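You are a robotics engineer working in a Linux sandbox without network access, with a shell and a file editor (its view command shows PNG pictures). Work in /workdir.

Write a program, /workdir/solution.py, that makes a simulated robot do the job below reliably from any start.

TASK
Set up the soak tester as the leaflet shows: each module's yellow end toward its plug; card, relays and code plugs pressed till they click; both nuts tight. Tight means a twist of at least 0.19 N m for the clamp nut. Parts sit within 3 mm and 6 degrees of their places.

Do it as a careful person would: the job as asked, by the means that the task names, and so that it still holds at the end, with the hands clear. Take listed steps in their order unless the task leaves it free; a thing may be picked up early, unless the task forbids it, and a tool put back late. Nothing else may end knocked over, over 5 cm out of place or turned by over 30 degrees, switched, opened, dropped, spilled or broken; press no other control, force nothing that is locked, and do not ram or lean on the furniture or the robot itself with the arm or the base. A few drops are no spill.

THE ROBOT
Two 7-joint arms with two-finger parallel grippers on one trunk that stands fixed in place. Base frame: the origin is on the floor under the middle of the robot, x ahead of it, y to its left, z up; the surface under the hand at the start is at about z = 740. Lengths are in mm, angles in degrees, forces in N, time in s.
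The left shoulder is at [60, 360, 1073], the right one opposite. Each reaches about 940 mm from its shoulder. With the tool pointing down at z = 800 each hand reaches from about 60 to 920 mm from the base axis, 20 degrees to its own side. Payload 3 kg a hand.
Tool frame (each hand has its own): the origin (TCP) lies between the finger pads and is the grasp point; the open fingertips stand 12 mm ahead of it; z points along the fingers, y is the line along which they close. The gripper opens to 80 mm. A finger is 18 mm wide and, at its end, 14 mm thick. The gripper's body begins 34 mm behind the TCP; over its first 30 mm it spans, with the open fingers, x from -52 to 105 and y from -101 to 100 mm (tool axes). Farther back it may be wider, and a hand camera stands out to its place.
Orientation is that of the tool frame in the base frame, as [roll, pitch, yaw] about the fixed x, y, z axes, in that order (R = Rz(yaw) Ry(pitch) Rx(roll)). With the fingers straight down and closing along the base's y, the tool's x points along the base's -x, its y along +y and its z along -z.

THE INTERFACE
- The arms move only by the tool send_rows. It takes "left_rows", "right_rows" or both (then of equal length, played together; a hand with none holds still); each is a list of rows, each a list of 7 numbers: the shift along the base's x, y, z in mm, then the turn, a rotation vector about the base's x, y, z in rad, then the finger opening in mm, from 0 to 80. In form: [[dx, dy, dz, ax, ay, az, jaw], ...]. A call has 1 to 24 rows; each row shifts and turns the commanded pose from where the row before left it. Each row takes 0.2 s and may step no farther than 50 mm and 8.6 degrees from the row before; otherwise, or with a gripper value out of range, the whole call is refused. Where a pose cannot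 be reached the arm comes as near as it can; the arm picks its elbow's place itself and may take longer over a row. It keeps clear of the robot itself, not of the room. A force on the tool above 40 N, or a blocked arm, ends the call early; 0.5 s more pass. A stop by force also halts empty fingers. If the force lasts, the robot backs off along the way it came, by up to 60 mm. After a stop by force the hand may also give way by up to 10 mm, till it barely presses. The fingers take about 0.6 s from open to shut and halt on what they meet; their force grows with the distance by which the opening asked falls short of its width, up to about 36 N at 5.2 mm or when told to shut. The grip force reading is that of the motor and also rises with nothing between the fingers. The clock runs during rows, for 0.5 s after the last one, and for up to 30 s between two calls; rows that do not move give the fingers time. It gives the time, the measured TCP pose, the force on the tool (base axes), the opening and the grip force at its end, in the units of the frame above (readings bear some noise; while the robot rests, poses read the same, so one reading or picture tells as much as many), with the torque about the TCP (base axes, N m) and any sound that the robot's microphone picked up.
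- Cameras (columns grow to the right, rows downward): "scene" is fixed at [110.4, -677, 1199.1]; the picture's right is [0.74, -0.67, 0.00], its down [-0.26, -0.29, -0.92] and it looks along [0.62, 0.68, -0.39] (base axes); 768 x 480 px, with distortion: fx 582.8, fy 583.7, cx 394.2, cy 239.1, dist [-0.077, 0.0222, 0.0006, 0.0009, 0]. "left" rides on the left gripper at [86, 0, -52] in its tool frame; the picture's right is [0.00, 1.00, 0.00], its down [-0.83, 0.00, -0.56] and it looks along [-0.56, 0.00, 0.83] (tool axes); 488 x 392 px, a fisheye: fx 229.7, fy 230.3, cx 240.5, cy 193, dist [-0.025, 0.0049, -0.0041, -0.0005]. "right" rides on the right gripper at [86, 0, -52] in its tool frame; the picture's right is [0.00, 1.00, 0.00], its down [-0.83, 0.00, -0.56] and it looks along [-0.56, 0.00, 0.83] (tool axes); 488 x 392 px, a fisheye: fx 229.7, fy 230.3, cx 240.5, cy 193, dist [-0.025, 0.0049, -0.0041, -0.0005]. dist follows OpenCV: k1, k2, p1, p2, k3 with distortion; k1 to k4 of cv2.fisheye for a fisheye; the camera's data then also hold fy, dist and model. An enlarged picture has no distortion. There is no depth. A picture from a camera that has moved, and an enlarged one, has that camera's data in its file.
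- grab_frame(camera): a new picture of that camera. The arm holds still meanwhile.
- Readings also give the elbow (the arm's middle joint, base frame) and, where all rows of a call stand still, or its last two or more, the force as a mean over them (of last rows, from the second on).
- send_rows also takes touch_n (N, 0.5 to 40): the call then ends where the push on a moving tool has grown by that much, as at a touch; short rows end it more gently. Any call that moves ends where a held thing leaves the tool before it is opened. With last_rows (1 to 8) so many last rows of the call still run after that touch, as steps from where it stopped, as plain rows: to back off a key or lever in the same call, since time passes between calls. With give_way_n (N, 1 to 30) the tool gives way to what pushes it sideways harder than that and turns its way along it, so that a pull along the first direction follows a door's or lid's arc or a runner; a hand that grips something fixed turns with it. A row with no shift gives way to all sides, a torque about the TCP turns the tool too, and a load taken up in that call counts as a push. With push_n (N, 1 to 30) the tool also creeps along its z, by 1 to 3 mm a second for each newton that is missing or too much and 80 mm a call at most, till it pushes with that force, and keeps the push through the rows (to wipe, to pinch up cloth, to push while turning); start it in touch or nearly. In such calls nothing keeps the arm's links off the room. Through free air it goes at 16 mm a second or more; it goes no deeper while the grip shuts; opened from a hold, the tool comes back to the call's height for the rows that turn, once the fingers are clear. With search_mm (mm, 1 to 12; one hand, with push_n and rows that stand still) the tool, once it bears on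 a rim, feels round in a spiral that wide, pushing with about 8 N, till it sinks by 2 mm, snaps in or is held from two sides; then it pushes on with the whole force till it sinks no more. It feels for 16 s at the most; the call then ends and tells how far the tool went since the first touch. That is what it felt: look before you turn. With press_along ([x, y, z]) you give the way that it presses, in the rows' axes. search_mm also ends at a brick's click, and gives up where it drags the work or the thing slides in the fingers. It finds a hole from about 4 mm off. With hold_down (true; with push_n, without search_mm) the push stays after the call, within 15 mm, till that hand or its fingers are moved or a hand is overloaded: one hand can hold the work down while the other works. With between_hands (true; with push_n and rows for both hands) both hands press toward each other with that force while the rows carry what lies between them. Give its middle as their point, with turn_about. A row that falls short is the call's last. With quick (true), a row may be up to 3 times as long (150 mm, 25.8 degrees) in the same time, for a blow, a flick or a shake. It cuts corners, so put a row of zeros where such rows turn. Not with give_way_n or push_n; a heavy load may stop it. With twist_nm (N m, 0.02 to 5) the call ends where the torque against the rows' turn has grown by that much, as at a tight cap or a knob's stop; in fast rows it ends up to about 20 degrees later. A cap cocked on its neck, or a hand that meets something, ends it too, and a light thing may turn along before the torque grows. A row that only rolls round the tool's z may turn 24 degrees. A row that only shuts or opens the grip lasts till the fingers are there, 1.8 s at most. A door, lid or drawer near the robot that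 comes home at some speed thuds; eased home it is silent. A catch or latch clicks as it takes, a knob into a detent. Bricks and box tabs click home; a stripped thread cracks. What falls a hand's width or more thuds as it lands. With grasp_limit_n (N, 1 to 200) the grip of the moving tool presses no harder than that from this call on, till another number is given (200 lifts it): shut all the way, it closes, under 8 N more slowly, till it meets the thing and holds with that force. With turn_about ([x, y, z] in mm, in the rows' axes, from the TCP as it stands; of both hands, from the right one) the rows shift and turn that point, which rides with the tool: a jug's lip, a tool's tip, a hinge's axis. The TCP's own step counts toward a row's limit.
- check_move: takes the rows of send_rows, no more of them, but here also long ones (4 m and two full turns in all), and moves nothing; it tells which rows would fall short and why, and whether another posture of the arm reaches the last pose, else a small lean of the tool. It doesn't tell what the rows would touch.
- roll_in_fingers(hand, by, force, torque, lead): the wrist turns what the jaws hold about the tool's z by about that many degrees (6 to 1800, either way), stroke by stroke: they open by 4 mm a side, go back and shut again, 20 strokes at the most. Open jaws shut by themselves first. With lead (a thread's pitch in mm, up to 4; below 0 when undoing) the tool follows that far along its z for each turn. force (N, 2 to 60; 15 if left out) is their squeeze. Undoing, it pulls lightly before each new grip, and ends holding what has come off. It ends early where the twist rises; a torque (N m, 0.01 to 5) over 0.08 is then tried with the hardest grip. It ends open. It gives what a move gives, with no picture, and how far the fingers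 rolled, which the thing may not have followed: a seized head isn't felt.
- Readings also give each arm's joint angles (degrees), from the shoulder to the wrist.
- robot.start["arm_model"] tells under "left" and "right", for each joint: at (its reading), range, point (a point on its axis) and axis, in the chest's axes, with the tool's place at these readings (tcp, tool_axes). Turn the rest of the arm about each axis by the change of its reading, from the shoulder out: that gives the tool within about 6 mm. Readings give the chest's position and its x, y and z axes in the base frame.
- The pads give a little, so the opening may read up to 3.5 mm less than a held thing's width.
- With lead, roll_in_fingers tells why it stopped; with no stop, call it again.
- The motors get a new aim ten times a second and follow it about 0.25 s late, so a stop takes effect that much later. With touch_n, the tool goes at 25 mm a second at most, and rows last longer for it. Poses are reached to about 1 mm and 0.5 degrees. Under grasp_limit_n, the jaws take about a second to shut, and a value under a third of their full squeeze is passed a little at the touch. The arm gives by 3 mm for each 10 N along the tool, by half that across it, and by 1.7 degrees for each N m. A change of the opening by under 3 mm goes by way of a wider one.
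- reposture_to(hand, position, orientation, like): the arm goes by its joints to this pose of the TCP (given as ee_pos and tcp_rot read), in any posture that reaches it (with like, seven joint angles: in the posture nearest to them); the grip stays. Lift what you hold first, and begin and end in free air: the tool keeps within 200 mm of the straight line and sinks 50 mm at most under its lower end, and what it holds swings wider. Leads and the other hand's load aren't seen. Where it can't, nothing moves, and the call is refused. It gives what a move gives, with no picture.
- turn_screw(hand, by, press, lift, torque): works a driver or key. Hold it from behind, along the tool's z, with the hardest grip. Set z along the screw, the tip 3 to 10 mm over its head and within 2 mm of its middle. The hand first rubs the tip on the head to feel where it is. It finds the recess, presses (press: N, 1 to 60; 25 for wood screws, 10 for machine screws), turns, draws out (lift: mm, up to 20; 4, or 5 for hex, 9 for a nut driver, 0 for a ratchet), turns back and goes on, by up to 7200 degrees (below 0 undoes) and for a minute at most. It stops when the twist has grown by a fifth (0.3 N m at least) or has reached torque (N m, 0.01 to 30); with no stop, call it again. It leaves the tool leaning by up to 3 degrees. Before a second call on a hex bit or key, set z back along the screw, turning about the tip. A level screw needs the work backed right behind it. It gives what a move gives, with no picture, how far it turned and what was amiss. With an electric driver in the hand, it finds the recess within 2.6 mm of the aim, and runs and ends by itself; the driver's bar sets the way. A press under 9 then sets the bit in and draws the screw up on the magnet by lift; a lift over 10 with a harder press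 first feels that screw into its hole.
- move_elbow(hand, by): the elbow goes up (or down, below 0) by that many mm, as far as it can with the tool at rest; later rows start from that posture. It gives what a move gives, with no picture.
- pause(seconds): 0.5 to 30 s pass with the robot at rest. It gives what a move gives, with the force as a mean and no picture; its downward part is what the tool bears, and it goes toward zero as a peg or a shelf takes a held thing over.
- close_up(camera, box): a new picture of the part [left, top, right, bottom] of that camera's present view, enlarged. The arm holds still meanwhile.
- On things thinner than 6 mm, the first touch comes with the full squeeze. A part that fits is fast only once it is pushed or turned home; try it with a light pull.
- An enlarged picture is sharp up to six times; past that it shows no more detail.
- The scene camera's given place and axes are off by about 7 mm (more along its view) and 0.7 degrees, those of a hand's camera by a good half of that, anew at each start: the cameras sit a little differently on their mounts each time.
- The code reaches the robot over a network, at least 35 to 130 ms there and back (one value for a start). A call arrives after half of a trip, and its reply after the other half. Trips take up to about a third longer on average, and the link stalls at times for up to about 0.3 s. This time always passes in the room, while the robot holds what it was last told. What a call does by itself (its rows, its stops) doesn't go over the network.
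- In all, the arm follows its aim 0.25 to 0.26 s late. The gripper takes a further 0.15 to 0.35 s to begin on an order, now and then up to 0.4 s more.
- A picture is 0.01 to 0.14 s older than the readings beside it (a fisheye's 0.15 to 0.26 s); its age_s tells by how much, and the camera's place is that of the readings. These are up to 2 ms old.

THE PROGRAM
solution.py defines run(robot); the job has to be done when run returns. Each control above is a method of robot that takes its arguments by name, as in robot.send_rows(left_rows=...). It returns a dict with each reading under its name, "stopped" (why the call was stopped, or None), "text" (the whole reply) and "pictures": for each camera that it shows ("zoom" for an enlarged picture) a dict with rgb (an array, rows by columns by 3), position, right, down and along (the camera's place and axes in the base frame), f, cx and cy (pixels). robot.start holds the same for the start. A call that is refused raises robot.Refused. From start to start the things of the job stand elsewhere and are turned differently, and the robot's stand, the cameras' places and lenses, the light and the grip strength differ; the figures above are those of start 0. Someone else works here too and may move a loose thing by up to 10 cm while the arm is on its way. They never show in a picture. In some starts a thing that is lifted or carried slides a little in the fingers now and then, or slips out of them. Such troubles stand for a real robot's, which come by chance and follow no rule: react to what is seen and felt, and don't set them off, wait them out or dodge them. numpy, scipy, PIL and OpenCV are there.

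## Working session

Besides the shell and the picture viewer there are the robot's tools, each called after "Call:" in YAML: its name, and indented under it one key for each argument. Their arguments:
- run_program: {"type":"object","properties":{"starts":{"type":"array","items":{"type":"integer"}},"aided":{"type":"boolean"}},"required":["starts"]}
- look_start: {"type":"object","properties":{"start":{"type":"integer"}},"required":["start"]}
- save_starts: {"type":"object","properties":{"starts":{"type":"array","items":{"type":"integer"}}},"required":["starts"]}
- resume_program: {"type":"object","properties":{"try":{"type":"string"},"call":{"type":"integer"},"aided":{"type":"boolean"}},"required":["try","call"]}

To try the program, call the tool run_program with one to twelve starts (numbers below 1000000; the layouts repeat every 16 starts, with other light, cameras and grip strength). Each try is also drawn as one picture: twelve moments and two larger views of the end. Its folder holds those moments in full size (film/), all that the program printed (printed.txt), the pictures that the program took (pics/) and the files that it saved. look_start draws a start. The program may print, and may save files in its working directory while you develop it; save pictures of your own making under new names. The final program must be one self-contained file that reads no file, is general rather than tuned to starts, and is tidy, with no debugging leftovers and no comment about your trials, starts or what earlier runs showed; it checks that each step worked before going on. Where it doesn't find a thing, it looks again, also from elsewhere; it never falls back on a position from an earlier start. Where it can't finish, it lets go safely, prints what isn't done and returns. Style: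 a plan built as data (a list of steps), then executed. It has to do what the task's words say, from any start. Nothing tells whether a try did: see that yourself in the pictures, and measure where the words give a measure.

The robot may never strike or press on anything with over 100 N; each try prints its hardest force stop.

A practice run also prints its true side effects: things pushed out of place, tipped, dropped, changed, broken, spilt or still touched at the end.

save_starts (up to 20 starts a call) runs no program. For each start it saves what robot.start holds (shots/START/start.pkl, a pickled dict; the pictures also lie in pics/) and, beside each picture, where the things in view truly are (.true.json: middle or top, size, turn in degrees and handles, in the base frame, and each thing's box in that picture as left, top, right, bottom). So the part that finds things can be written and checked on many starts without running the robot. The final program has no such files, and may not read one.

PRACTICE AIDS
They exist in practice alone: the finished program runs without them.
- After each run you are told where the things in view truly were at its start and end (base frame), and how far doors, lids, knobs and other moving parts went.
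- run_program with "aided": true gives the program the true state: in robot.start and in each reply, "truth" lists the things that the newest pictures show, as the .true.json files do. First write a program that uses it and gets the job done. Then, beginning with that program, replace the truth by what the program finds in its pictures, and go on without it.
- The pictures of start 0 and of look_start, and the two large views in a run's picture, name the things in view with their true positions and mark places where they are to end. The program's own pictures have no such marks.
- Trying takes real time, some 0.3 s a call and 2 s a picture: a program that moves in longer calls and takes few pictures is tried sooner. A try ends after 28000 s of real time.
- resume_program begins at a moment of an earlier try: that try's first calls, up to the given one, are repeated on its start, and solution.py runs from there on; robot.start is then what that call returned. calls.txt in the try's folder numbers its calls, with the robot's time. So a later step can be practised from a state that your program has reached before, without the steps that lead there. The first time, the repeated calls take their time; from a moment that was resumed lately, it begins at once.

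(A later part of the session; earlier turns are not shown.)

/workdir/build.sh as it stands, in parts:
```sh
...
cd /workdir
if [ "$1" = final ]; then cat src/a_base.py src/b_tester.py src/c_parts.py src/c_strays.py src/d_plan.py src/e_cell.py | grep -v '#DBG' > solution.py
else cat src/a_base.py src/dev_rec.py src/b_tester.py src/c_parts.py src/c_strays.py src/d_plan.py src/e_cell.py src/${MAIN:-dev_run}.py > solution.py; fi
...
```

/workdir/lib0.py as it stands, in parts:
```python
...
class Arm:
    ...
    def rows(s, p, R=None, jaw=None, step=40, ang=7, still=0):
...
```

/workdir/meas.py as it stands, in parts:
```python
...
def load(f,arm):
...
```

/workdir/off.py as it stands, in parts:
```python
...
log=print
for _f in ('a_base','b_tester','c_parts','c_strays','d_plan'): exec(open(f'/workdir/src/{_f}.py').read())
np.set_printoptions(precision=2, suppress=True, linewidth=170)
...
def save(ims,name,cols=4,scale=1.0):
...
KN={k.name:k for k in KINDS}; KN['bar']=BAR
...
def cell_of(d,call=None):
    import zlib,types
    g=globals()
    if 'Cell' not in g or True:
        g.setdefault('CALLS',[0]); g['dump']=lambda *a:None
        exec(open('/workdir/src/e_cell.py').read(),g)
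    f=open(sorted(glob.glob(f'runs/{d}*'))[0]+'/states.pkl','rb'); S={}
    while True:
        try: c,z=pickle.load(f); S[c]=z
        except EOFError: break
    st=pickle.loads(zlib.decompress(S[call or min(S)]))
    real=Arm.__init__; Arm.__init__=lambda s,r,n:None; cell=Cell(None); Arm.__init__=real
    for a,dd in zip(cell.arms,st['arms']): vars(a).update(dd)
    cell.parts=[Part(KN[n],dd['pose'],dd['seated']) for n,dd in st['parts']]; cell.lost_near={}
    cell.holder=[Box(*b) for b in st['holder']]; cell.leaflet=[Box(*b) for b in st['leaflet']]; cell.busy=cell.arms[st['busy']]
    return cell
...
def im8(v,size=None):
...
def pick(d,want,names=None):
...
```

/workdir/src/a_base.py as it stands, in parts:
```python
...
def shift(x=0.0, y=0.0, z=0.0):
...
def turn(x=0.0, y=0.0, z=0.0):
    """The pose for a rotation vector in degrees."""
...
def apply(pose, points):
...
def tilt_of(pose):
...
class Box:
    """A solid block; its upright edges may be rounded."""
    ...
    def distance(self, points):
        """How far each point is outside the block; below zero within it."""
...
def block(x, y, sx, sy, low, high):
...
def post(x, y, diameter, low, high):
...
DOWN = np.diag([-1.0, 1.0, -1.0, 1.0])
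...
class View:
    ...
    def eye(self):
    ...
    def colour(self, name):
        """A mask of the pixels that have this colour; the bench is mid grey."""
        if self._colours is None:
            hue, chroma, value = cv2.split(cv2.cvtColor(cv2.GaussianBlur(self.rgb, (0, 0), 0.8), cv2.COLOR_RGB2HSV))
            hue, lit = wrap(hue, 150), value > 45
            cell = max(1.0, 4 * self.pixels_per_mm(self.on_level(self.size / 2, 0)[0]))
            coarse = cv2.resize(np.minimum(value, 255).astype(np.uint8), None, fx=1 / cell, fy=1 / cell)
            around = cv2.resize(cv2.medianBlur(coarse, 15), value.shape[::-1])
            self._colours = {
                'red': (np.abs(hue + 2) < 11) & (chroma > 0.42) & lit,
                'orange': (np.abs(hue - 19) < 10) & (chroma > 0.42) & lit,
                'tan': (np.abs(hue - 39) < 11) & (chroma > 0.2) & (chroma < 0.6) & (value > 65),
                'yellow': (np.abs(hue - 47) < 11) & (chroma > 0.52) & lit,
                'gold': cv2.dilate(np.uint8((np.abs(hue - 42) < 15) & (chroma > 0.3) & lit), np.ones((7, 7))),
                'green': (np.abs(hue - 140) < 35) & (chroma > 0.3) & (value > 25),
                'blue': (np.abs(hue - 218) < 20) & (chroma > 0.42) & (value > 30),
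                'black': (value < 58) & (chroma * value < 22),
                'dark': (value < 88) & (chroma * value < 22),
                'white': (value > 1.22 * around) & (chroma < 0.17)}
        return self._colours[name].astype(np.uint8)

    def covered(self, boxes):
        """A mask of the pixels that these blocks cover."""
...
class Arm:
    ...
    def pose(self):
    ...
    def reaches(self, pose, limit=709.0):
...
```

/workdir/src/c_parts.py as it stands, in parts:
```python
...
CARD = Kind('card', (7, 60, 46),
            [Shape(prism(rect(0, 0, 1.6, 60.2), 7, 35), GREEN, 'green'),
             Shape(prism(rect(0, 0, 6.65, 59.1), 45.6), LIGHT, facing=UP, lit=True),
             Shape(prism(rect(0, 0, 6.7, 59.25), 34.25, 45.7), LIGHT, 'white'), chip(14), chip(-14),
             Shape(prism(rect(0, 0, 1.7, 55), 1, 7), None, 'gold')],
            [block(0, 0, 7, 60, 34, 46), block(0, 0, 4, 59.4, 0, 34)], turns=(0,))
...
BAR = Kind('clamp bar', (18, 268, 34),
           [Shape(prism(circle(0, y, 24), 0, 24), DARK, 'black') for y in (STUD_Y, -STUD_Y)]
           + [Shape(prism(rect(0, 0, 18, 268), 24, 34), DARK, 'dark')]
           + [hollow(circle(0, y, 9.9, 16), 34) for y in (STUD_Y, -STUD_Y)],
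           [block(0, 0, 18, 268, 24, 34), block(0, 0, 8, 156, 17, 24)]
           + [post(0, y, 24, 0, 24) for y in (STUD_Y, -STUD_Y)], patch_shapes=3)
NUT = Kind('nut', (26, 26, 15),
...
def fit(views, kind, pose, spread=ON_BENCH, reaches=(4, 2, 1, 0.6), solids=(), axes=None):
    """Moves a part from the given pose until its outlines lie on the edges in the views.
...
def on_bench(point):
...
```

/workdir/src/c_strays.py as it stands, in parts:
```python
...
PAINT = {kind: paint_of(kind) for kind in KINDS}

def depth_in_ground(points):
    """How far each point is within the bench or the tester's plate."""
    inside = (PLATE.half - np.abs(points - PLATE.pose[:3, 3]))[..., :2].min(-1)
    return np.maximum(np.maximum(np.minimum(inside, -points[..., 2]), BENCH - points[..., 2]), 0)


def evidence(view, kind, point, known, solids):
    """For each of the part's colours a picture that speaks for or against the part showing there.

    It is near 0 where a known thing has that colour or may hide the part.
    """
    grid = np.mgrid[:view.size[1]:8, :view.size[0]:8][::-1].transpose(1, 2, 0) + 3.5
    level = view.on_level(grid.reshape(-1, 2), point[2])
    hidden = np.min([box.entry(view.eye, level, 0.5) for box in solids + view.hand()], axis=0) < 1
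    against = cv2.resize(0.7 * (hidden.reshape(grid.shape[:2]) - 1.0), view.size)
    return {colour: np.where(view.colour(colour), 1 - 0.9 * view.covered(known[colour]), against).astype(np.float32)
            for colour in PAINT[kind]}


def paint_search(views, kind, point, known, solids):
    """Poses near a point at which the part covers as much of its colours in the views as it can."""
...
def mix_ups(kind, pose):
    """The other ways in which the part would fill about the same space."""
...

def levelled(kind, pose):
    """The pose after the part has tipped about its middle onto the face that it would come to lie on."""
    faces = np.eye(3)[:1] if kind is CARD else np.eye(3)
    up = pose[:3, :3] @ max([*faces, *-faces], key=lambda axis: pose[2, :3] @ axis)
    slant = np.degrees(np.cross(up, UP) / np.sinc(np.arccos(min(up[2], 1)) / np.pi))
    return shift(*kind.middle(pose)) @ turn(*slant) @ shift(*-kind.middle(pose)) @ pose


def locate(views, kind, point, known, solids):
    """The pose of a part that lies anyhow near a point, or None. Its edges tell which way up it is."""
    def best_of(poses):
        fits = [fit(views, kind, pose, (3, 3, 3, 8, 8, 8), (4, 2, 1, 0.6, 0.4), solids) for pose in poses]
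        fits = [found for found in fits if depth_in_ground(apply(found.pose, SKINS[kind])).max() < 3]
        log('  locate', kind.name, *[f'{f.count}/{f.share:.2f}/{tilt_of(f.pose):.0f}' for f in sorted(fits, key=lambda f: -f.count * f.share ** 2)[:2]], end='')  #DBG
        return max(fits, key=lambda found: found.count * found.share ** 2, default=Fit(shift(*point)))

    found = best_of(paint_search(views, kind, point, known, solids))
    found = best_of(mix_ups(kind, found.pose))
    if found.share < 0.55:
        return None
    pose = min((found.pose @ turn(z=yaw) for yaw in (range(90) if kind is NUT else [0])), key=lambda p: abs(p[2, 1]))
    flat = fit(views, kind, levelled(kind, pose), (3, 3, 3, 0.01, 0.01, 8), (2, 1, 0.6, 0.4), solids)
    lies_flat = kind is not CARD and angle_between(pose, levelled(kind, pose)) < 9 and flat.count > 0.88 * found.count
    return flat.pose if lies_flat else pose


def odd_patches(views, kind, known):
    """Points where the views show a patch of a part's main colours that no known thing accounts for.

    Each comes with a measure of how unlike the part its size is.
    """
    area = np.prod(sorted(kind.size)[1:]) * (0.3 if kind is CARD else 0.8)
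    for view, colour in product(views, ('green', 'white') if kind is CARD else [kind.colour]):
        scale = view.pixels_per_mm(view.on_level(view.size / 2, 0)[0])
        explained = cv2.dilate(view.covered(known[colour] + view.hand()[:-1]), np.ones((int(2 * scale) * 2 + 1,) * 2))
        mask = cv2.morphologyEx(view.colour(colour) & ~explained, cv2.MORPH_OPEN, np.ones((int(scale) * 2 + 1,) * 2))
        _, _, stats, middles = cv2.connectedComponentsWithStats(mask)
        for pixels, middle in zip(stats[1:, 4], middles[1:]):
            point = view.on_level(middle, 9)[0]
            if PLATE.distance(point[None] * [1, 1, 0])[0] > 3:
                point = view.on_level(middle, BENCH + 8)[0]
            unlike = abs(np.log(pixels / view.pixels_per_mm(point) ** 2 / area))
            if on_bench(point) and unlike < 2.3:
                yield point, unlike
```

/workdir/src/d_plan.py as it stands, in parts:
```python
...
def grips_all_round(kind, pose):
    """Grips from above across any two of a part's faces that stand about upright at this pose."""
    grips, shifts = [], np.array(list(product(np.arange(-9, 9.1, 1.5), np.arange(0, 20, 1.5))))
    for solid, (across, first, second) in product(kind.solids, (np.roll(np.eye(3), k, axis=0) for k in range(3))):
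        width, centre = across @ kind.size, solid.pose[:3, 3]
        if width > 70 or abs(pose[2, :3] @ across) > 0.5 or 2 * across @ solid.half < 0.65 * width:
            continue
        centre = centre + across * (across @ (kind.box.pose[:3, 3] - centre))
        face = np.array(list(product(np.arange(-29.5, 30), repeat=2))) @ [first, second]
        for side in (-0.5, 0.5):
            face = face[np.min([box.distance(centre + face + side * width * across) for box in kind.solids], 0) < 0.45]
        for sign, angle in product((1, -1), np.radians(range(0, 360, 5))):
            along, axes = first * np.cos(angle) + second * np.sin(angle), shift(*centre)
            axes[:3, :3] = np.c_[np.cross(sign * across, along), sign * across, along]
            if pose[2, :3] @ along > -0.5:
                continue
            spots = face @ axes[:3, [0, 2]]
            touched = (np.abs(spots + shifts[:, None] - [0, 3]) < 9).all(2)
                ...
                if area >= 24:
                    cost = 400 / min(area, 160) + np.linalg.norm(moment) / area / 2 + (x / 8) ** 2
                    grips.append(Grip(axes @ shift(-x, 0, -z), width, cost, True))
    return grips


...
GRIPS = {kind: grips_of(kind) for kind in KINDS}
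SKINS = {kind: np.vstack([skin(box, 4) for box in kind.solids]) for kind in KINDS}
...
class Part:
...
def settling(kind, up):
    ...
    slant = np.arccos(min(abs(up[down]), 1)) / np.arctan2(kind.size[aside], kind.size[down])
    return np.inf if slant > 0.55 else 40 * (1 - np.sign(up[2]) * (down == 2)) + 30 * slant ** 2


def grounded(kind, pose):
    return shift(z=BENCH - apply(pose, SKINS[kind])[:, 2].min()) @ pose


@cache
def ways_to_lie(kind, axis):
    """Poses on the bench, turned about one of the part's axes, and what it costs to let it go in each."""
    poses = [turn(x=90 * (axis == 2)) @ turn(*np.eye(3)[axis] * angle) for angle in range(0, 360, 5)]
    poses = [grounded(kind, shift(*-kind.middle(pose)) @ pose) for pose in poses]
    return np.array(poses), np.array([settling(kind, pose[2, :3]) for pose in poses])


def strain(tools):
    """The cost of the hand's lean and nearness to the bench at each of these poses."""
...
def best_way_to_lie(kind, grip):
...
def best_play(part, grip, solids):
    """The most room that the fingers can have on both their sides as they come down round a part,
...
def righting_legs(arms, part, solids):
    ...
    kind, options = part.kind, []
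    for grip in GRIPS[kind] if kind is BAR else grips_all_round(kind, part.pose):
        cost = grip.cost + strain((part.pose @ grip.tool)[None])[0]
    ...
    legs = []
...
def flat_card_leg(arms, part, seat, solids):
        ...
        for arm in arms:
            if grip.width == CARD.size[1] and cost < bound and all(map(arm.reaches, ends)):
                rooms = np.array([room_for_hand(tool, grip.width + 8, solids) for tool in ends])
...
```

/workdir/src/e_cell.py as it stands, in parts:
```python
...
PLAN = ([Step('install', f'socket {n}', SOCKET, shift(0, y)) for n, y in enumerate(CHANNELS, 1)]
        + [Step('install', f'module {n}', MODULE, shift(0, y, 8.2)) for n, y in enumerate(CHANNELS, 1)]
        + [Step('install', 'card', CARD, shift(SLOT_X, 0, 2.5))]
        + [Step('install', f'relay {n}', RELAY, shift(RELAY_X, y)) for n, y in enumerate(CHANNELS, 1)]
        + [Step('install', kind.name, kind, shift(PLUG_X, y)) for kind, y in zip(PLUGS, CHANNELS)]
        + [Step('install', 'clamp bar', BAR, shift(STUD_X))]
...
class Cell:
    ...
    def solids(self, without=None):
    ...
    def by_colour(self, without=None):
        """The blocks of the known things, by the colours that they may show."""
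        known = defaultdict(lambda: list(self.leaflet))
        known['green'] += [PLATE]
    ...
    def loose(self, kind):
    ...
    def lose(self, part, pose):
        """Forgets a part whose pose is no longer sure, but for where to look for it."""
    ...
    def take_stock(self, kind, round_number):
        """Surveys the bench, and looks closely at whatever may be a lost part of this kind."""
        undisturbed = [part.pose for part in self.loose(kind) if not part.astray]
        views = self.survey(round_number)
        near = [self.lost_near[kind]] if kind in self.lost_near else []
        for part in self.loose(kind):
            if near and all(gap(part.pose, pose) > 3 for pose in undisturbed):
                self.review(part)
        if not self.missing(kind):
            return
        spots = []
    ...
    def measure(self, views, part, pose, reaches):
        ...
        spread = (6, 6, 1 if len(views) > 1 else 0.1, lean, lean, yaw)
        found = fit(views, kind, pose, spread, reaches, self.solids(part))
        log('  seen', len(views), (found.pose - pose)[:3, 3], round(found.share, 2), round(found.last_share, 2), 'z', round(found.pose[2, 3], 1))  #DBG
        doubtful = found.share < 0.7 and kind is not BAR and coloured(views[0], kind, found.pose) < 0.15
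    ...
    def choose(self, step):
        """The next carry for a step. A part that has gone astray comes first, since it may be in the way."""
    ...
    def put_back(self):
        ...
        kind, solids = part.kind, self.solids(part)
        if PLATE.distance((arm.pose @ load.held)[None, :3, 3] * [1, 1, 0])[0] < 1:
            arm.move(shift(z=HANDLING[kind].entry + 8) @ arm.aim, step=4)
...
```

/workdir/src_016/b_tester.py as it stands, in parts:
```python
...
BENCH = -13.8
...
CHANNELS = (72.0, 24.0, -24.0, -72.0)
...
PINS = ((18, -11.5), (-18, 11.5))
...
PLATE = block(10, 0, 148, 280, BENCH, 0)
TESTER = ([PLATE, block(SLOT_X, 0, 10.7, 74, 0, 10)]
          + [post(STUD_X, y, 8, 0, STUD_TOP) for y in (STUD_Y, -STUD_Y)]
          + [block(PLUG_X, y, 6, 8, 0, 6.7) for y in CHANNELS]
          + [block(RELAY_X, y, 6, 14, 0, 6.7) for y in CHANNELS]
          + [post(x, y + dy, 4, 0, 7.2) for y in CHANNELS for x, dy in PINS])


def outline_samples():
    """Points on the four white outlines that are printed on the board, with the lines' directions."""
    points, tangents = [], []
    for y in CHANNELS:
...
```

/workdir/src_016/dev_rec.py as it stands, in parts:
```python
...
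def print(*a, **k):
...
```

View /tmp/a.png

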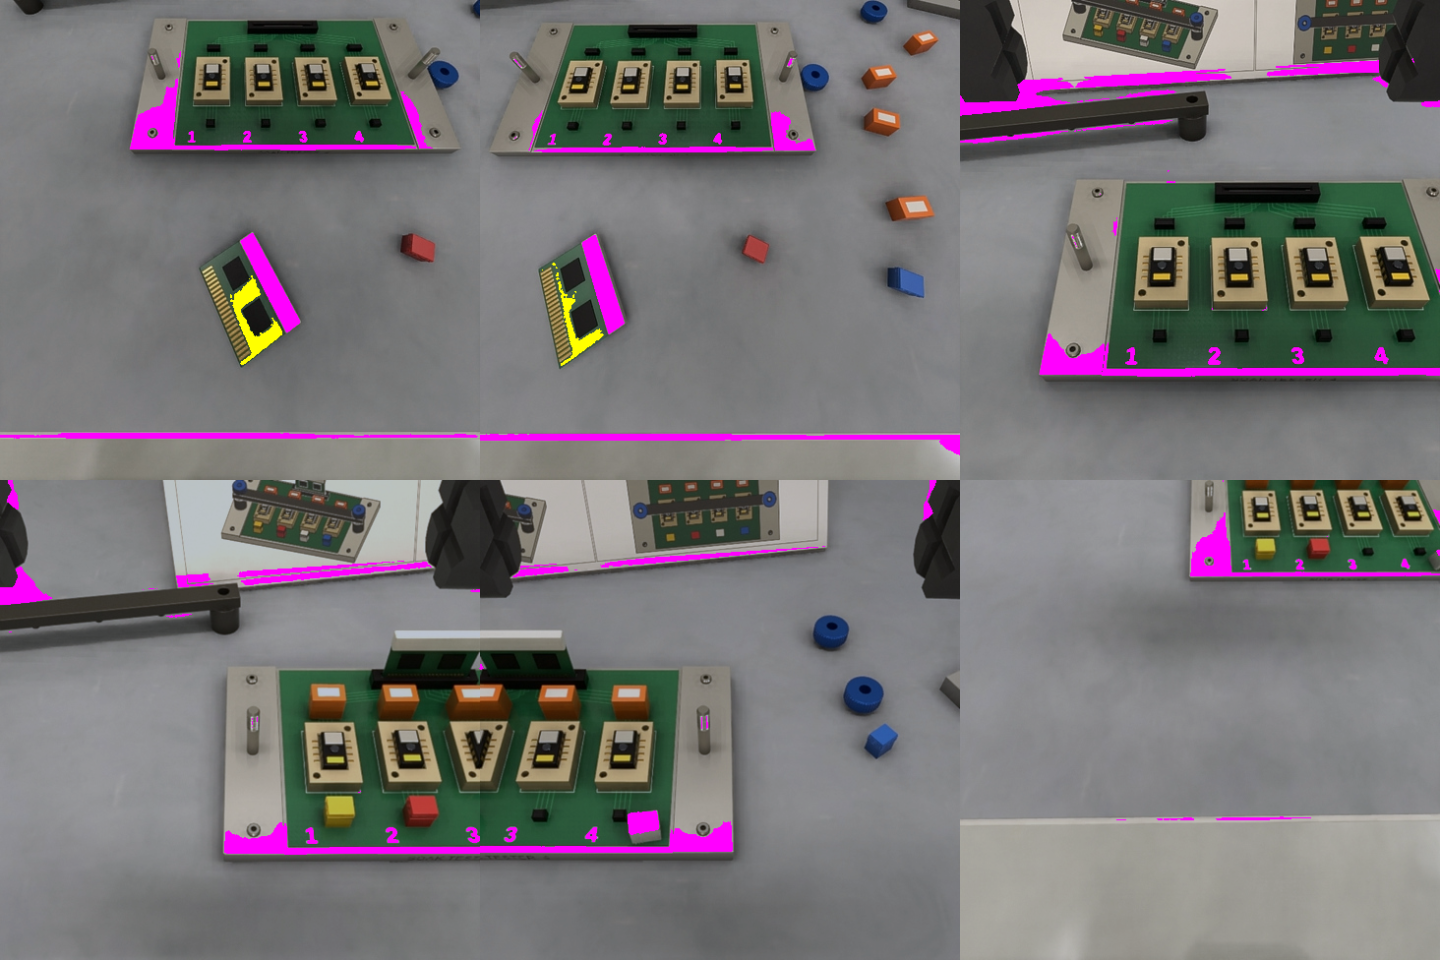

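```bash
cd /workdir && python - <<'EOF'
def sub(path, old, new):
    s=open(path).read()
    assert s.count(old)==1, (path, s.count(old), old[:60])
    open(path,'w').write(s.replace(old,new))
A,B,C,S,D,E=[f'src/{n}.py' for n in ('a_base','b_tester','c_parts','c_strays','d_plan','e_cell')]
sub(A,"""                'white': (value > 1.22 * around) & (chroma < 0.17)}""",
"""                'white': cv2.morphologyEx(np.uint8((value > 1.22 * around) & (chroma < 0.17)), cv2.MORPH_OPEN,
                                          cv2.getStructuringElement(cv2.MORPH_ELLIPSE, (int(cell) | 1,) * 2))}""")
sub(B,"""

def outline_samples""","""BARE_METAL = [block(10, y, 148, 38, BENCH, 0) for y in (121, -121)] + [block(-62, 0, 4, 280, BENCH, 0), *TESTER[2:4]]


def outline_samples""")
sub(B,"""for x, dy in PINS])BARE""","""for x, dy in PINS])\nBARE""") if 'PINS])BARE' in open(B).read() else None
sub(C,"""           [block(0, 0, 18, 268, 24, 34), block(0, 0, 8, 156, 17, 24)]
""","""           [block(0, 0, 18, 268, 24, 34)] + [post(0, y, 9, 17, 24) for y in CHANNELS]
""")
sub(S,"""    Each comes with a measure of how unlike the part its size is.
""","""    Each comes with a measure of how unlike the part it is; a white one on bare metal may be a gleam.
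""")
sub(S,"""        _, _, stats, middles = cv2.connectedComponentsWithStats(mask)
        for pixels, middle in zip(stats[1:, 4], middles[1:]):
""","""        count, labels, stats, middles = cv2.connectedComponentsWithStats(mask)
        on_metal = np.bincount(labels.ravel(), view.covered(BARE_METAL).ravel(), count) * (colour == 'white')
        for pixels, gleaming, middle in zip(stats[1:, 4], on_metal[1:], middles[1:]):
""")
sub(S,"""            if on_bench(point) and unlike < 2.3:
                yield point, unlike
""","""            if on_bench(point) and unlike < 2.3:
                yield point, unlike + 2 * gleaming / pixels + 2 * (point[0] < -215)
""")
sub(S,"""    return {colour: np.where(view.colour(colour), 1 - 0.9 * view.covered(known[colour]), against).astype(np.float32)
            for colour in PAINT[kind]}
""","""    return {colour: np.where(view.colour(colour), (1 - 0.9 * view.covered(known[colour]))
                             * (1 - 0.6 * view.covered(BARE_METAL * (colour == 'white'))), against).astype(np.float32)
            for colour in PAINT[kind]}
""")
sub(D,"""    for solid, (across, first, second) in product(kind.solids, (np.roll(np.eye(3), k, axis=0) for k in range(3))):
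        width, centre = across @ kind.size, solid.pose[:3, 3]
        if width > 70 or abs(pose[2, :3] @ across) > 0.5 or 2 * across @ solid.half < 0.65 * width:
            continue
        centre = centre + across * (across @ (kind.box.pose[:3, 3] - centre))
""","""    pieces = [box for box in kind.solids if box.half.prod() > 0.2 * kind.solids[0].half.prod()]
    pieces += [CARD.box] * (kind is CARD)
    for piece, (across, first, second) in product(pieces, (np.roll(np.eye(3), k, axis=0) for k in range(3))):
        width, centre = 2 * across @ piece.half, piece.pose[:3, 3]
        if not 6 < width < 70 or abs(pose[2, :3] @ across) > 0.5:
            continue
""")
sub(D,"""np.linalg.norm(moment) / area / 2 + (x / 8) ** 2""","""np.linalg.norm(moment) / area / 2 + (x / 8) ** 2 + abs(centre[1]) / 20""")
sub(D,"""    for grip in GRIPS[kind] if kind is BAR else grips_all_round(kind, part.pose):""","""    for grip in grips_all_round(kind, part.pose):""")
sub(D,"""    return np.inf if slant > 0.55 else 40 * (1 - np.sign(up[2]) * (down == 2)) + 30 * slant ** 2
""","""    if slant > 0.55 or kind is BAR and abs(up[1]) > 0.05:
        return np.inf
    return 40 * (1 - np.sign(up[2]) * (down == 2)) + 30 * slant ** 2
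""")
sub(D,"if grip.width == CARD.size[1] and cost < bound","if grip.width > 55 and cost < bound")
sub(E,"""        found = fit(views, kind, pose, spread, reaches, self.solids(part))
        log('  seen'""","""        found = max((fit(views, kind, pose, spread, reaches[k:], self.solids(part)) for k in range(len(reaches) - 1)),
                    key=lambda found: found.count)
        log('  seen'""")
sub(E,"""        undisturbed = [part.pose for part in self.loose(kind) if not part.astray]
        views""","""        for part in self.loose(kind):
            if part.astray:
                self.lose(part, part.pose)
        undisturbed = [part.pose for part in self.loose(kind)]
        views""")
EOF
sed -n 12,24p src/b_tester.py
cat > t4.py <<'EOF'
from off import *
import off,sys,gc
off.log=lambda *a,**k:None
for s in (32,33,34,35,36,37):
    cell=cell_of(f'019_start{s}')
    D=pick(f'019_start{s}',['survey','examine'])
    for (tag,_,views,info),(tag2,kind,ev,einfo) in zip(D,D[1:]):
        if tag=='survey' and tag2=='examine' and kind.name in ('card','white plug'):
            cell.parts=[Part(KN[a],p) for a,p in einfo[1]]; spots=[]
            for spot,u in sorted(odd_patches([v for v in views if v.data.get('model')!='fisheye'],kind,cell.by_colour()),key=lambda p:p[1]):
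                if all(np.linalg.norm(spot-o[0])>max(kind.size) for o in spots): spots.append((spot,u))
            print(s,kind.name,[(tuple(int(a) for a in p[:2]),round(float(u),1)) for p,u in spots[:4]])
    if s==34:
        for tag,kind,ev,(point,kn) in [d for d in D if d[0]=='examine' and d[1].name=='white plug']:
            cell.parts=[Part(KN[a],p) for a,p in kn]
            p=locate(ev,kind,point,cell.by_colour(),cell.solids()); print('   ',point,None if p is None else (kind.middle(p),p[2,:3]))
    if s==36:
        tag,kind,ev,(point,kn)=[d for d in D if d[0]=='examine' and d[1] is BAR][0]
        cell.parts=[Part(KN[a],p,True) for a,p in kn]
        p=locate(ev,kind,point,cell.by_colour(),cell.solids()); part=Part(BAR,p); cell.parts.append(part); t=time.time()
        leg=cell.choose(off.PLAN[17]); print(time.time()-t,leg.arm.name,leg.cost,leg.play,leg.grip.width,leg.grip.tool,leg.goal,tilt_of(leg.start@leg.grip.tool@DOWN),tilt_of(leg.goal@leg.grip.tool@DOWN))
    del D; gc.collect()
EOF
python t4.py
```

```text
LEAFLET_WIDTH = 420.0
CALIBRATION = ((30, 180, 0, 5), (130, 90, 0, 0), (30, 85, 0, 30), (-80, 90, 0, 15), (-30, 85, 45, 25), (10, 85, 90, 8),
               (80, 85, 45, -5), (120, 90, 0, 25), (30, 85, -30, 14), (50, 85, -60, 0))
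PLATE = block(10, 0, 148, 280, BENCH, 0)
TESTER = ([PLATE, block(SLOT_X, 0, 10.7, 74, 0, 10)]
          + [post(STUD_X, y, 8, 0, STUD_TOP) for y in (STUD_Y, -STUD_Y)]
          + [block(PLUG_X, y, 6, 8, 0, 6.7) for y in CHANNELS]
          + [block(RELAY_X, y, 6, 14, 0, 6.7) for y in CHANNELS]
          + [post(x, y + dy, 4, 0, 7.2) for y in CHANNELS for x, dy in PINS])
BARE_METAL = [block(10, y, 148, 38, BENCH, 0) for y in (121, -121)] + [block(-62, 0, 4, 280, BENCH, 0), *TESTER[2:4]]


def outline_samples():
32 card [((176, 184), 0.0), ((166, 294), 0.5), ((104, -71), 0.6), ((82, 27), 0.7)]
32 card [((-155, 26), 0.0), ((208, 70), 0.1), ((190, 188), 0.2), ((86, 61), 0.3)]
32 card [((-155, 27), 0.2), ((103, 62), 0.5), ((202, 189), 1.4), ((194, 84), 2.1)]
32 card [((176, 184), 0.1), ((-155, 27), 0.1), ((170, 292), 0.5), ((80, 30), 1.3)]
32 card [((-155, 26), 0.0), ((207, 69), 0.1), ((189, 191), 0.2), ((149, 108), 0.8)]
32 card [((-155, 27), 0.2), ((82, 59), 1.0), ((202, 189), 1.4), ((152, 83), 1.8)]
33 card [((167, -62), 0.2), ((146, 296), 0.3), ((154, 99), 0.4), ((103, -60), 0.6)]
33 card [((-193, -54), 0.1), ((147, 270), 0.1), ((154, 402), 0.1), ((152, 131), 0.3)]
33 card [((168, -75), 0.0), ((-193, -54), 0.1), ((154, 96), 0.3), ((144, 264), 1.0)]
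33 card [((-192, -54), 0.1), ((168, -72), 0.1), ((154, 95), 0.2), ((147, 298), 0.3)]
33 card [((-193, -54), 0.1), ((147, 269), 0.1), ((155, 90), 0.2), ((155, 400), 0.2)]
33 card [((-192, -54), 0.1), ((171, -101), 0.3), ((154, 102), 0.4), ((144, 264), 1.4)]
34 white plug [((-49, -87), 0.0), ((204, 24), 0.1), ((186, 176), 0.2), ((200, 110), 0.4)]
34 white plug [((-50, -88), 0.1), ((188, 170), 0.2), ((184, 206), 0.3), ((195, 107), 0.5)]
    [-49.51 -87.38   9.  ] None
    [ -12.19 -116.1     9.  ] None
    [  28.17 -117.41    9.  ] None
    [-43.29 -33.12  22.91] None
    [-49.87 -91.67   9.  ] (array([-51.82, -88.12,   7.41]), array([0., 1., 0.]))
    [-130.   -80.    -5.3] (array([-128.8 ,  -82.4 ,   -5.21]), array([ 0., -0.,  1.]))
35 card [((86, -202), 0.0), ((155, 288), 0.7), ((-63, -89), 2.1), ((34, -127), 2.1)]
35 card [((86, -204), 0.0), ((154, 397), 0.1), ((160, 299), 0.2), ((106, 244), 0.6)]
35 card [((86, -198), 0.1), ((-186, -245), 1.3), ((-47, 114), 2.0), ((-227, -96), 2.2)]
35 card [((86, -202), 0.0), ((156, 288), 0.5), ((32, -129), 2.0), ((-63, -85), 2.0)]
35 card [((86, -205), 0.0), ((155, 393), 0.2), ((159, 300), 0.3), ((143, 228), 0.7)]
35 card [((86, -198), 0.1), ((-187, -245), 1.4), ((-43, -113), 2.0), ((-52, 116), 2.2)]
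36 card [((129, 158), 0.1), ((133, -328), 0.2), ((186, 4), 0.3), ((130, 309), 1.8)]
36 card [((133, -322), 0.1), ((144, 415), 0.1), ((135, 277), 0.2), ((181, 19), 0.3)]
36 card [((31, -255), 0.1), ((182, 19), 0.2), ((152, 122), 1.9), ((-227, 417), 2.0)]
42.102240800857544 right 51.37779592197382 8 10.0 [[  0.    0.    1.  -13.5]
 [  1.    0.    0.    0. ]
 [  0.    1.    0.   29. ]
 [  0.    0.    0.    1. ]] [[  -0.    -0.    -1.  -113. ]
 [   0.    -1.     0.    40. ]
 [  -1.    -0.     0.    -1.8]
 [   0.     0.     0.     1. ]] 16.328744991930538 0.0
37 white plug [((196, 0), 0.1), ((153, 310), 0.2), ((31, -397), 0.4), ((150, 161), 1.3)]
```

```bash
cd /workdir && python - <<'EOF'
def sub(path, old, new):
    s=open(path).read()
    assert s.count(old)==1, (path, s.count(old), old[:60])
    open(path,'w').write(s.replace(old,new))
sub('src/e_cell.py',"known = defaultdict(lambda: list(self.leaflet))","known = defaultdict(lambda: [Box(box.pose, box.half + 14) for box in self.leaflet])")
EOF
cat > t4.py <<'EOF'
from off import *
import off,sys,gc
cell=cell_of('019_start34'); ims=[]
D=[d for d in pick('019_start34',['examine'],['white plug'])]
for tag,kind,ev,(point,kn) in (D[0],D[4]):
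    cell.parts=[Part(KN[a],p) for a,p in kn]
    true=shift(-51.82,-88.12,7.41)@turn(z=8)@turn(x=-90)@shift(z=-8.5)
    for P in mix_ups(kind,true):
        f=fit(ev,kind,P,(3,3,3,8,8,8),(4,2,1,.6,.4),cell.solids()); print(f.count,round(f.share,2),f.pose[2,:3],kind.middle(f.pose))
    print([ (kind.middle(p).round(),round(tilt_of(p))) for p in paint_search(ev,kind,point,cell.by_colour(),cell.solids())][:5])
    for v in ev:
        im=im8(v).copy(); m=v.colour('white')[::-1,::-1]; e=cv2.morphologyEx(m,cv2.MORPH_GRADIENT,np.ones((3,3),np.uint8)); im[e>0]=(255,0,255); ims.append(cv2.resize(im,(330,330),interpolation=cv2.INTER_AREA))
save(ims,'/tmp/a.png')
cell=cell_of('019_start36')
tag,kind,ev,(point,kn)=pick('019_start36',['examine'],['clamp bar'])[0]
cell.parts=[Part(KN[a],p,True) for a,p in kn]
p=locate(ev,kind,point,cell.by_colour(),cell.solids()); part=Part(BAR,p); cell.parts.append(part); print(p)
for k in range(3):
    t=time.time(); leg=cell.choose(off.PLAN[17]); print(round(time.time()-t),leg.arm.name,leg.final,leg.cost,leg.play,leg.grip.width,leg.grip.tool[:3,3],leg.goal[2,:3],leg.goal[:3,3],tilt_of(leg.start@leg.grip.tool@DOWN),tilt_of(leg.goal@leg.grip.tool@DOWN))
    if leg.final: break
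    part.pose=grounded(BAR,levelled(BAR,leg.goal))
    if part.astray: part.pose=grounded(BAR,part.pose@turn(y=16*-np.sign(part.pose[2,0])))
    print(part.pose[2,:3])
EOF
python t4.py
```

```text
377 0.89 [ 0.01 -1.   -0.01] [-51.94 -88.16   7.69]
315 0.71 [-0.    1.    0.01] [-51.73 -88.19   7.63]
330 0.68 [-0.01  0.14  0.99] [-51.94 -88.34   7.53]
212 0.49 [-0.98 -0.22 -0.02] [-52.14 -88.04   7.8 ]
232 0.56 [ 0.    0.12 -0.99] [-52.02 -88.25   7.76]
186 0.41 [-0.95  0.3   0.04] [-52.43 -88.31   7.87]
[(array([-51., -88.,  12.]), 103), (array([-51., -88.,  10.]), 121), (array([-51., -88.,  10.]), 132), (array([-51., -87.,  13.]), 101), (array([-52., -88.,  11.]), 122)]
352 0.83 [-0. -1.  0.] [-51.81 -88.12   7.41]
314 0.71 [-0.    1.   -0.01] [-51.83 -88.14   7.42]
363 0.75 [-0.    0.14  0.99] [-51.96 -88.12   7.39]
213 0.49 [-0.98 -0.19  0.01] [-52.09 -88.1    8.17]
201 0.49 [-0.    0.03 -1.  ] [-52.09 -88.5    7.51]
180 0.4 [-0.95  0.31  0.05] [-52.31 -88.57   7.93]
[(array([-51., -85.,   9.]), 97), (array([-51., -87.,  13.]), 113), (array([-51., -87.,  10.]), 109), (array([-51., -87.,   9.]), 126), (array([-51., -87.,  11.]), 40)]
  locate clamp bar 429/0.88/106 185/0.40/107  locate clamp bar 431/0.89/106[[  0.28   0.12  -0.95 -86.05]
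 [  0.03  -0.99  -0.11   4.96]
 [ -0.96   0.    -0.28   3.2 ]
 [  0.     0.     0.     1.  ]]
37 right False 51.36068964968538 8 10.0 [-13.5   0.   29. ] [-1. -0.  0.] [-113.    40.    -1.8] 16.301026456734885 0.0
[-0.96 -0.   -0.28]
38 right False 50.18121327543213 8 10.0 [-12.   0.  29.] [-1. -0.  0.] [-113.    40.    -1.8] 15.999999999999995 0.0
[-0.96 -0.   -0.28]
42 right False 50.18121327543213 8 10.0 [-12.   0.  29.] [-1. -0.  0.] [-113.    40.    -1.8] 15.999999999999995 0.0
[-0.96 -0.   -0.28]
```

View /tmp/a.png

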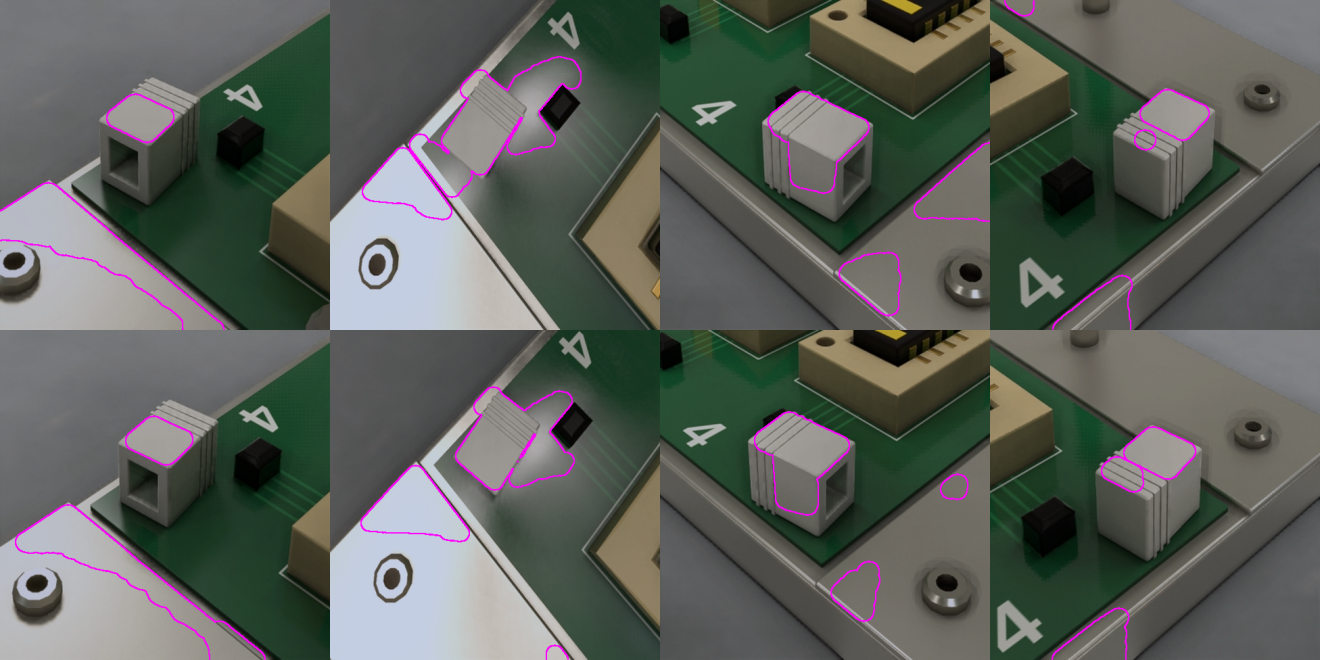

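```bash
cd /workdir && python - <<'EOF'
def sub(path, old, new):
    s=open(path).read()
    assert s.count(old)==1, (path, s.count(old), old[:60])
    open(path,'w').write(s.replace(old,new))
S,D='src/c_strays.py','src/d_plan.py'
sub(D,'''def grounded(kind, pose):
    return shift(z=BENCH - apply(pose, SKINS[kind])[:, 2].min()) @ pose


''','')
sub(S,'''def levelled(kind''','''def grounded(kind, pose):
    return shift(z=BENCH - apply(pose, SKINS[kind])[:, 2].min()) @ pose


def resting(kind, point):
    """Poses in which the part lies on one of its faces, on the plate or the bench, round a point."""
    ground = shift(z=-BENCH if over_plate(point) else 0)
    poses = [turn(z=yaw) @ lie for lie in (turn(), turn(x=90), turn(y=90)) for yaw in range(0, 180, 15)]
    return [ground @ grounded(kind, shift(*(point - kind.middle(pose))) @ pose) for pose in poses]


def levelled(kind''')
sub(S,'''def depth_in_ground''','''def over_plate(point):
    return PLATE.distance(point[None] * [1, 1, 0])[0] < 1


def depth_in_ground''')
sub(S,"if PLATE.distance(point[None] * [1, 1, 0])[0] > 3:","if not over_plate(point):")
sub('src/e_cell.py',"if PLATE.distance((arm.pose @ load.held)[None, :3, 3] * [1, 1, 0])[0] < 1:","if over_plate((arm.pose @ load.held)[:3, 3]):")
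sub(S,'''    found = best_of(paint_search(views, kind, point, known, solids))
    found = best_of(mix_ups(kind, found.pose))
''','''    poses = paint_search(views, kind, point, known, solids)
    found = best_of(mix_ups(kind, best_of(poses).pose))
    if poses and found.share < 0.8 and kind is not BAR:
        found = best_of([found.pose, *mix_ups(kind, best_of(resting(kind, kind.middle(poses[0]))).pose)])
''')
EOF
cat > t4.py <<'EOF'
from off import *
import off,sys,gc
cell=cell_of('019_start34')
for tag,kind,ev,(point,kn) in pick('019_start34',['examine'],['white plug']):
    cell.parts=[Part(KN[a],p) for a,p in kn]; t=time.time()
    p=locate(ev,kind,point,cell.by_colour(),cell.solids()); print('\n   ',point,None if p is None else (kind.middle(p),p[2,:3]),round(time.time()-t))
pose=grounded(BAR,shift(-113,40)@turn(z=180)@turn(y=106)); part=Part(BAR,pose); rows=[]
for g in grips_all_round(BAR,pose):
    if g.width==24 and abs(g.tool[1,1])>0.9:
        t=pose@g.tool; a=strain(t[None])[0]
        if a<np.inf:
            c,l=best_way_to_lie(BAR,g)
            if c<35: rows.append((g.cost+a+c,g.cost,a,c,any(x.reaches(t) for x in cell.arms),tilt_of(t@DOWN),g,l))
print(len(rows))
rows.sort(key=lambda r:r[0])
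out=[(r[0],*r[1:6],tilt_of(r[7]),*best_play(part,r[6],TESTER),*r[6].tool[:3,3]) for r in rows[:2000:8] if r[4]]
out=np.array(out); print(out[:3]); print(out[np.argsort(-out[:,7])][:8])
EOF
python t4.py
```

```text
  locate white plug 147/0.29/53 114/0.30/105  locate white plug 104/0.26/72 108/0.26/114  locate white plug 369/0.87/91 330/0.74/1  locate white plug 365/0.86/91 314/0.71/90
    [-49.51 -87.38   9.  ] (array([-51.91, -88.17,   7.73]), array([0., 1., 0.])) 19
  locate white plug  locate white plug 86/0.17/6 64/0.16/95
    [ -12.19 -116.1     9.  ] None 6
  locate white plug  locate white plug 72/0.14/2 65/0.13/9
    [  28.17 -117.41    9.  ] None 6
  locate white plug  locate white plug 97/0.19/12 70/0.16/92
    [-43.29 -33.12  22.91] None 6
  locate white plug 173/0.42/101 156/0.34/71  locate white plug 351/0.83/90 313/0.71/90
    [-49.87 -91.67   9.  ] (array([-51.82, -88.12,   7.41]), array([0., 1., 0.])) 10
  locate white plug 464/0.89/1 247/0.57/176  locate white plug 466/0.89/1 247/0.57/176
    [-130.   -80.    -5.3] (array([-128.8 ,  -82.4 ,   -5.21]), array([ 0., -0.,  1.])) 9
30
[[ 34.23  19.04   2.51  12.67   1.    31.    15.    -4.19   8.   -12.16 122.    24.58]
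 [ 36.25  19.55   5.89  10.82   1.    56.    15.    -4.13   8.   -13.01 122.    26.83]
 [ 38.83  24.3    1.86  12.67   1.    31.    15.    -4.51   8.   -15.45 122.    23.9 ]]
[[ 41.    26.47   1.86  12.67   1.    31.    15.    -4.12   8.   -16.89 122.    24.29]
 [ 36.25  19.55   5.89  10.82   1.    56.    15.    -4.13   8.   -13.01 122.    26.83]
 [ 34.23  19.04   2.51  12.67   1.    31.    15.    -4.19   8.   -12.16 122.    24.58]
 [ 38.83  24.3    1.86  12.67   1.    31.    15.    -4.51   8.   -15.45 122.    23.9 ]]
```

```bash
cd /workdir && ls && wc -l src/*.py && cat build.sh
```

```text
build.sh
bundle.py
cal0res.pkl
lg
lib0.py
meas.py
mk_strays.py
mont.py
off.py
pics
resume.py
runs
shots
solution.py
src
src_016
start0
t.py
t2.py
t3.py
t4.py
t5.py
vis0.py
   434 src/a_base.py
   176 src/b_tester.py
   269 src/c_parts.py
   168 src/c_strays.py
   323 src/d_plan.py
    70 src/dev_drop.py
    33 src/dev_fault.py
    22 src/dev_reach.py
    50 src/dev_rec.py
    16 src/dev_run.py
    20 src/dev_run1.py
   625 src/e_cell.py
   187 src/e_exp.py
   387 src/old_a_base.py
   515 src/old_e_cell.py
  3295 total
#!/bin/bash
cd /workdir
if [ "$1" = final ]; then cat src/a_base.py src/b_tester.py src/c_parts.py src/c_strays.py src/d_plan.py src/e_cell.py | grep -v '#DBG' > solution.py
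else cat src/a_base.py src/dev_rec.py src/b_tester.py src/c_parts.py src/c_strays.py src/d_plan.py src/e_cell.py src/${MAIN:-dev_run}.py > solution.py; fi
sed -i "s/^SKIP = 0/SKIP = ${SKIP:-0}/" solution.py
python -m pyflakes solution.py 2>/dev/null; mkdir -p /tmp/chk; cd /tmp/chk; python -c "import sys; sys.path.insert(0,'/workdir'); sys.dont_write_bytecode=True; import solution"
```

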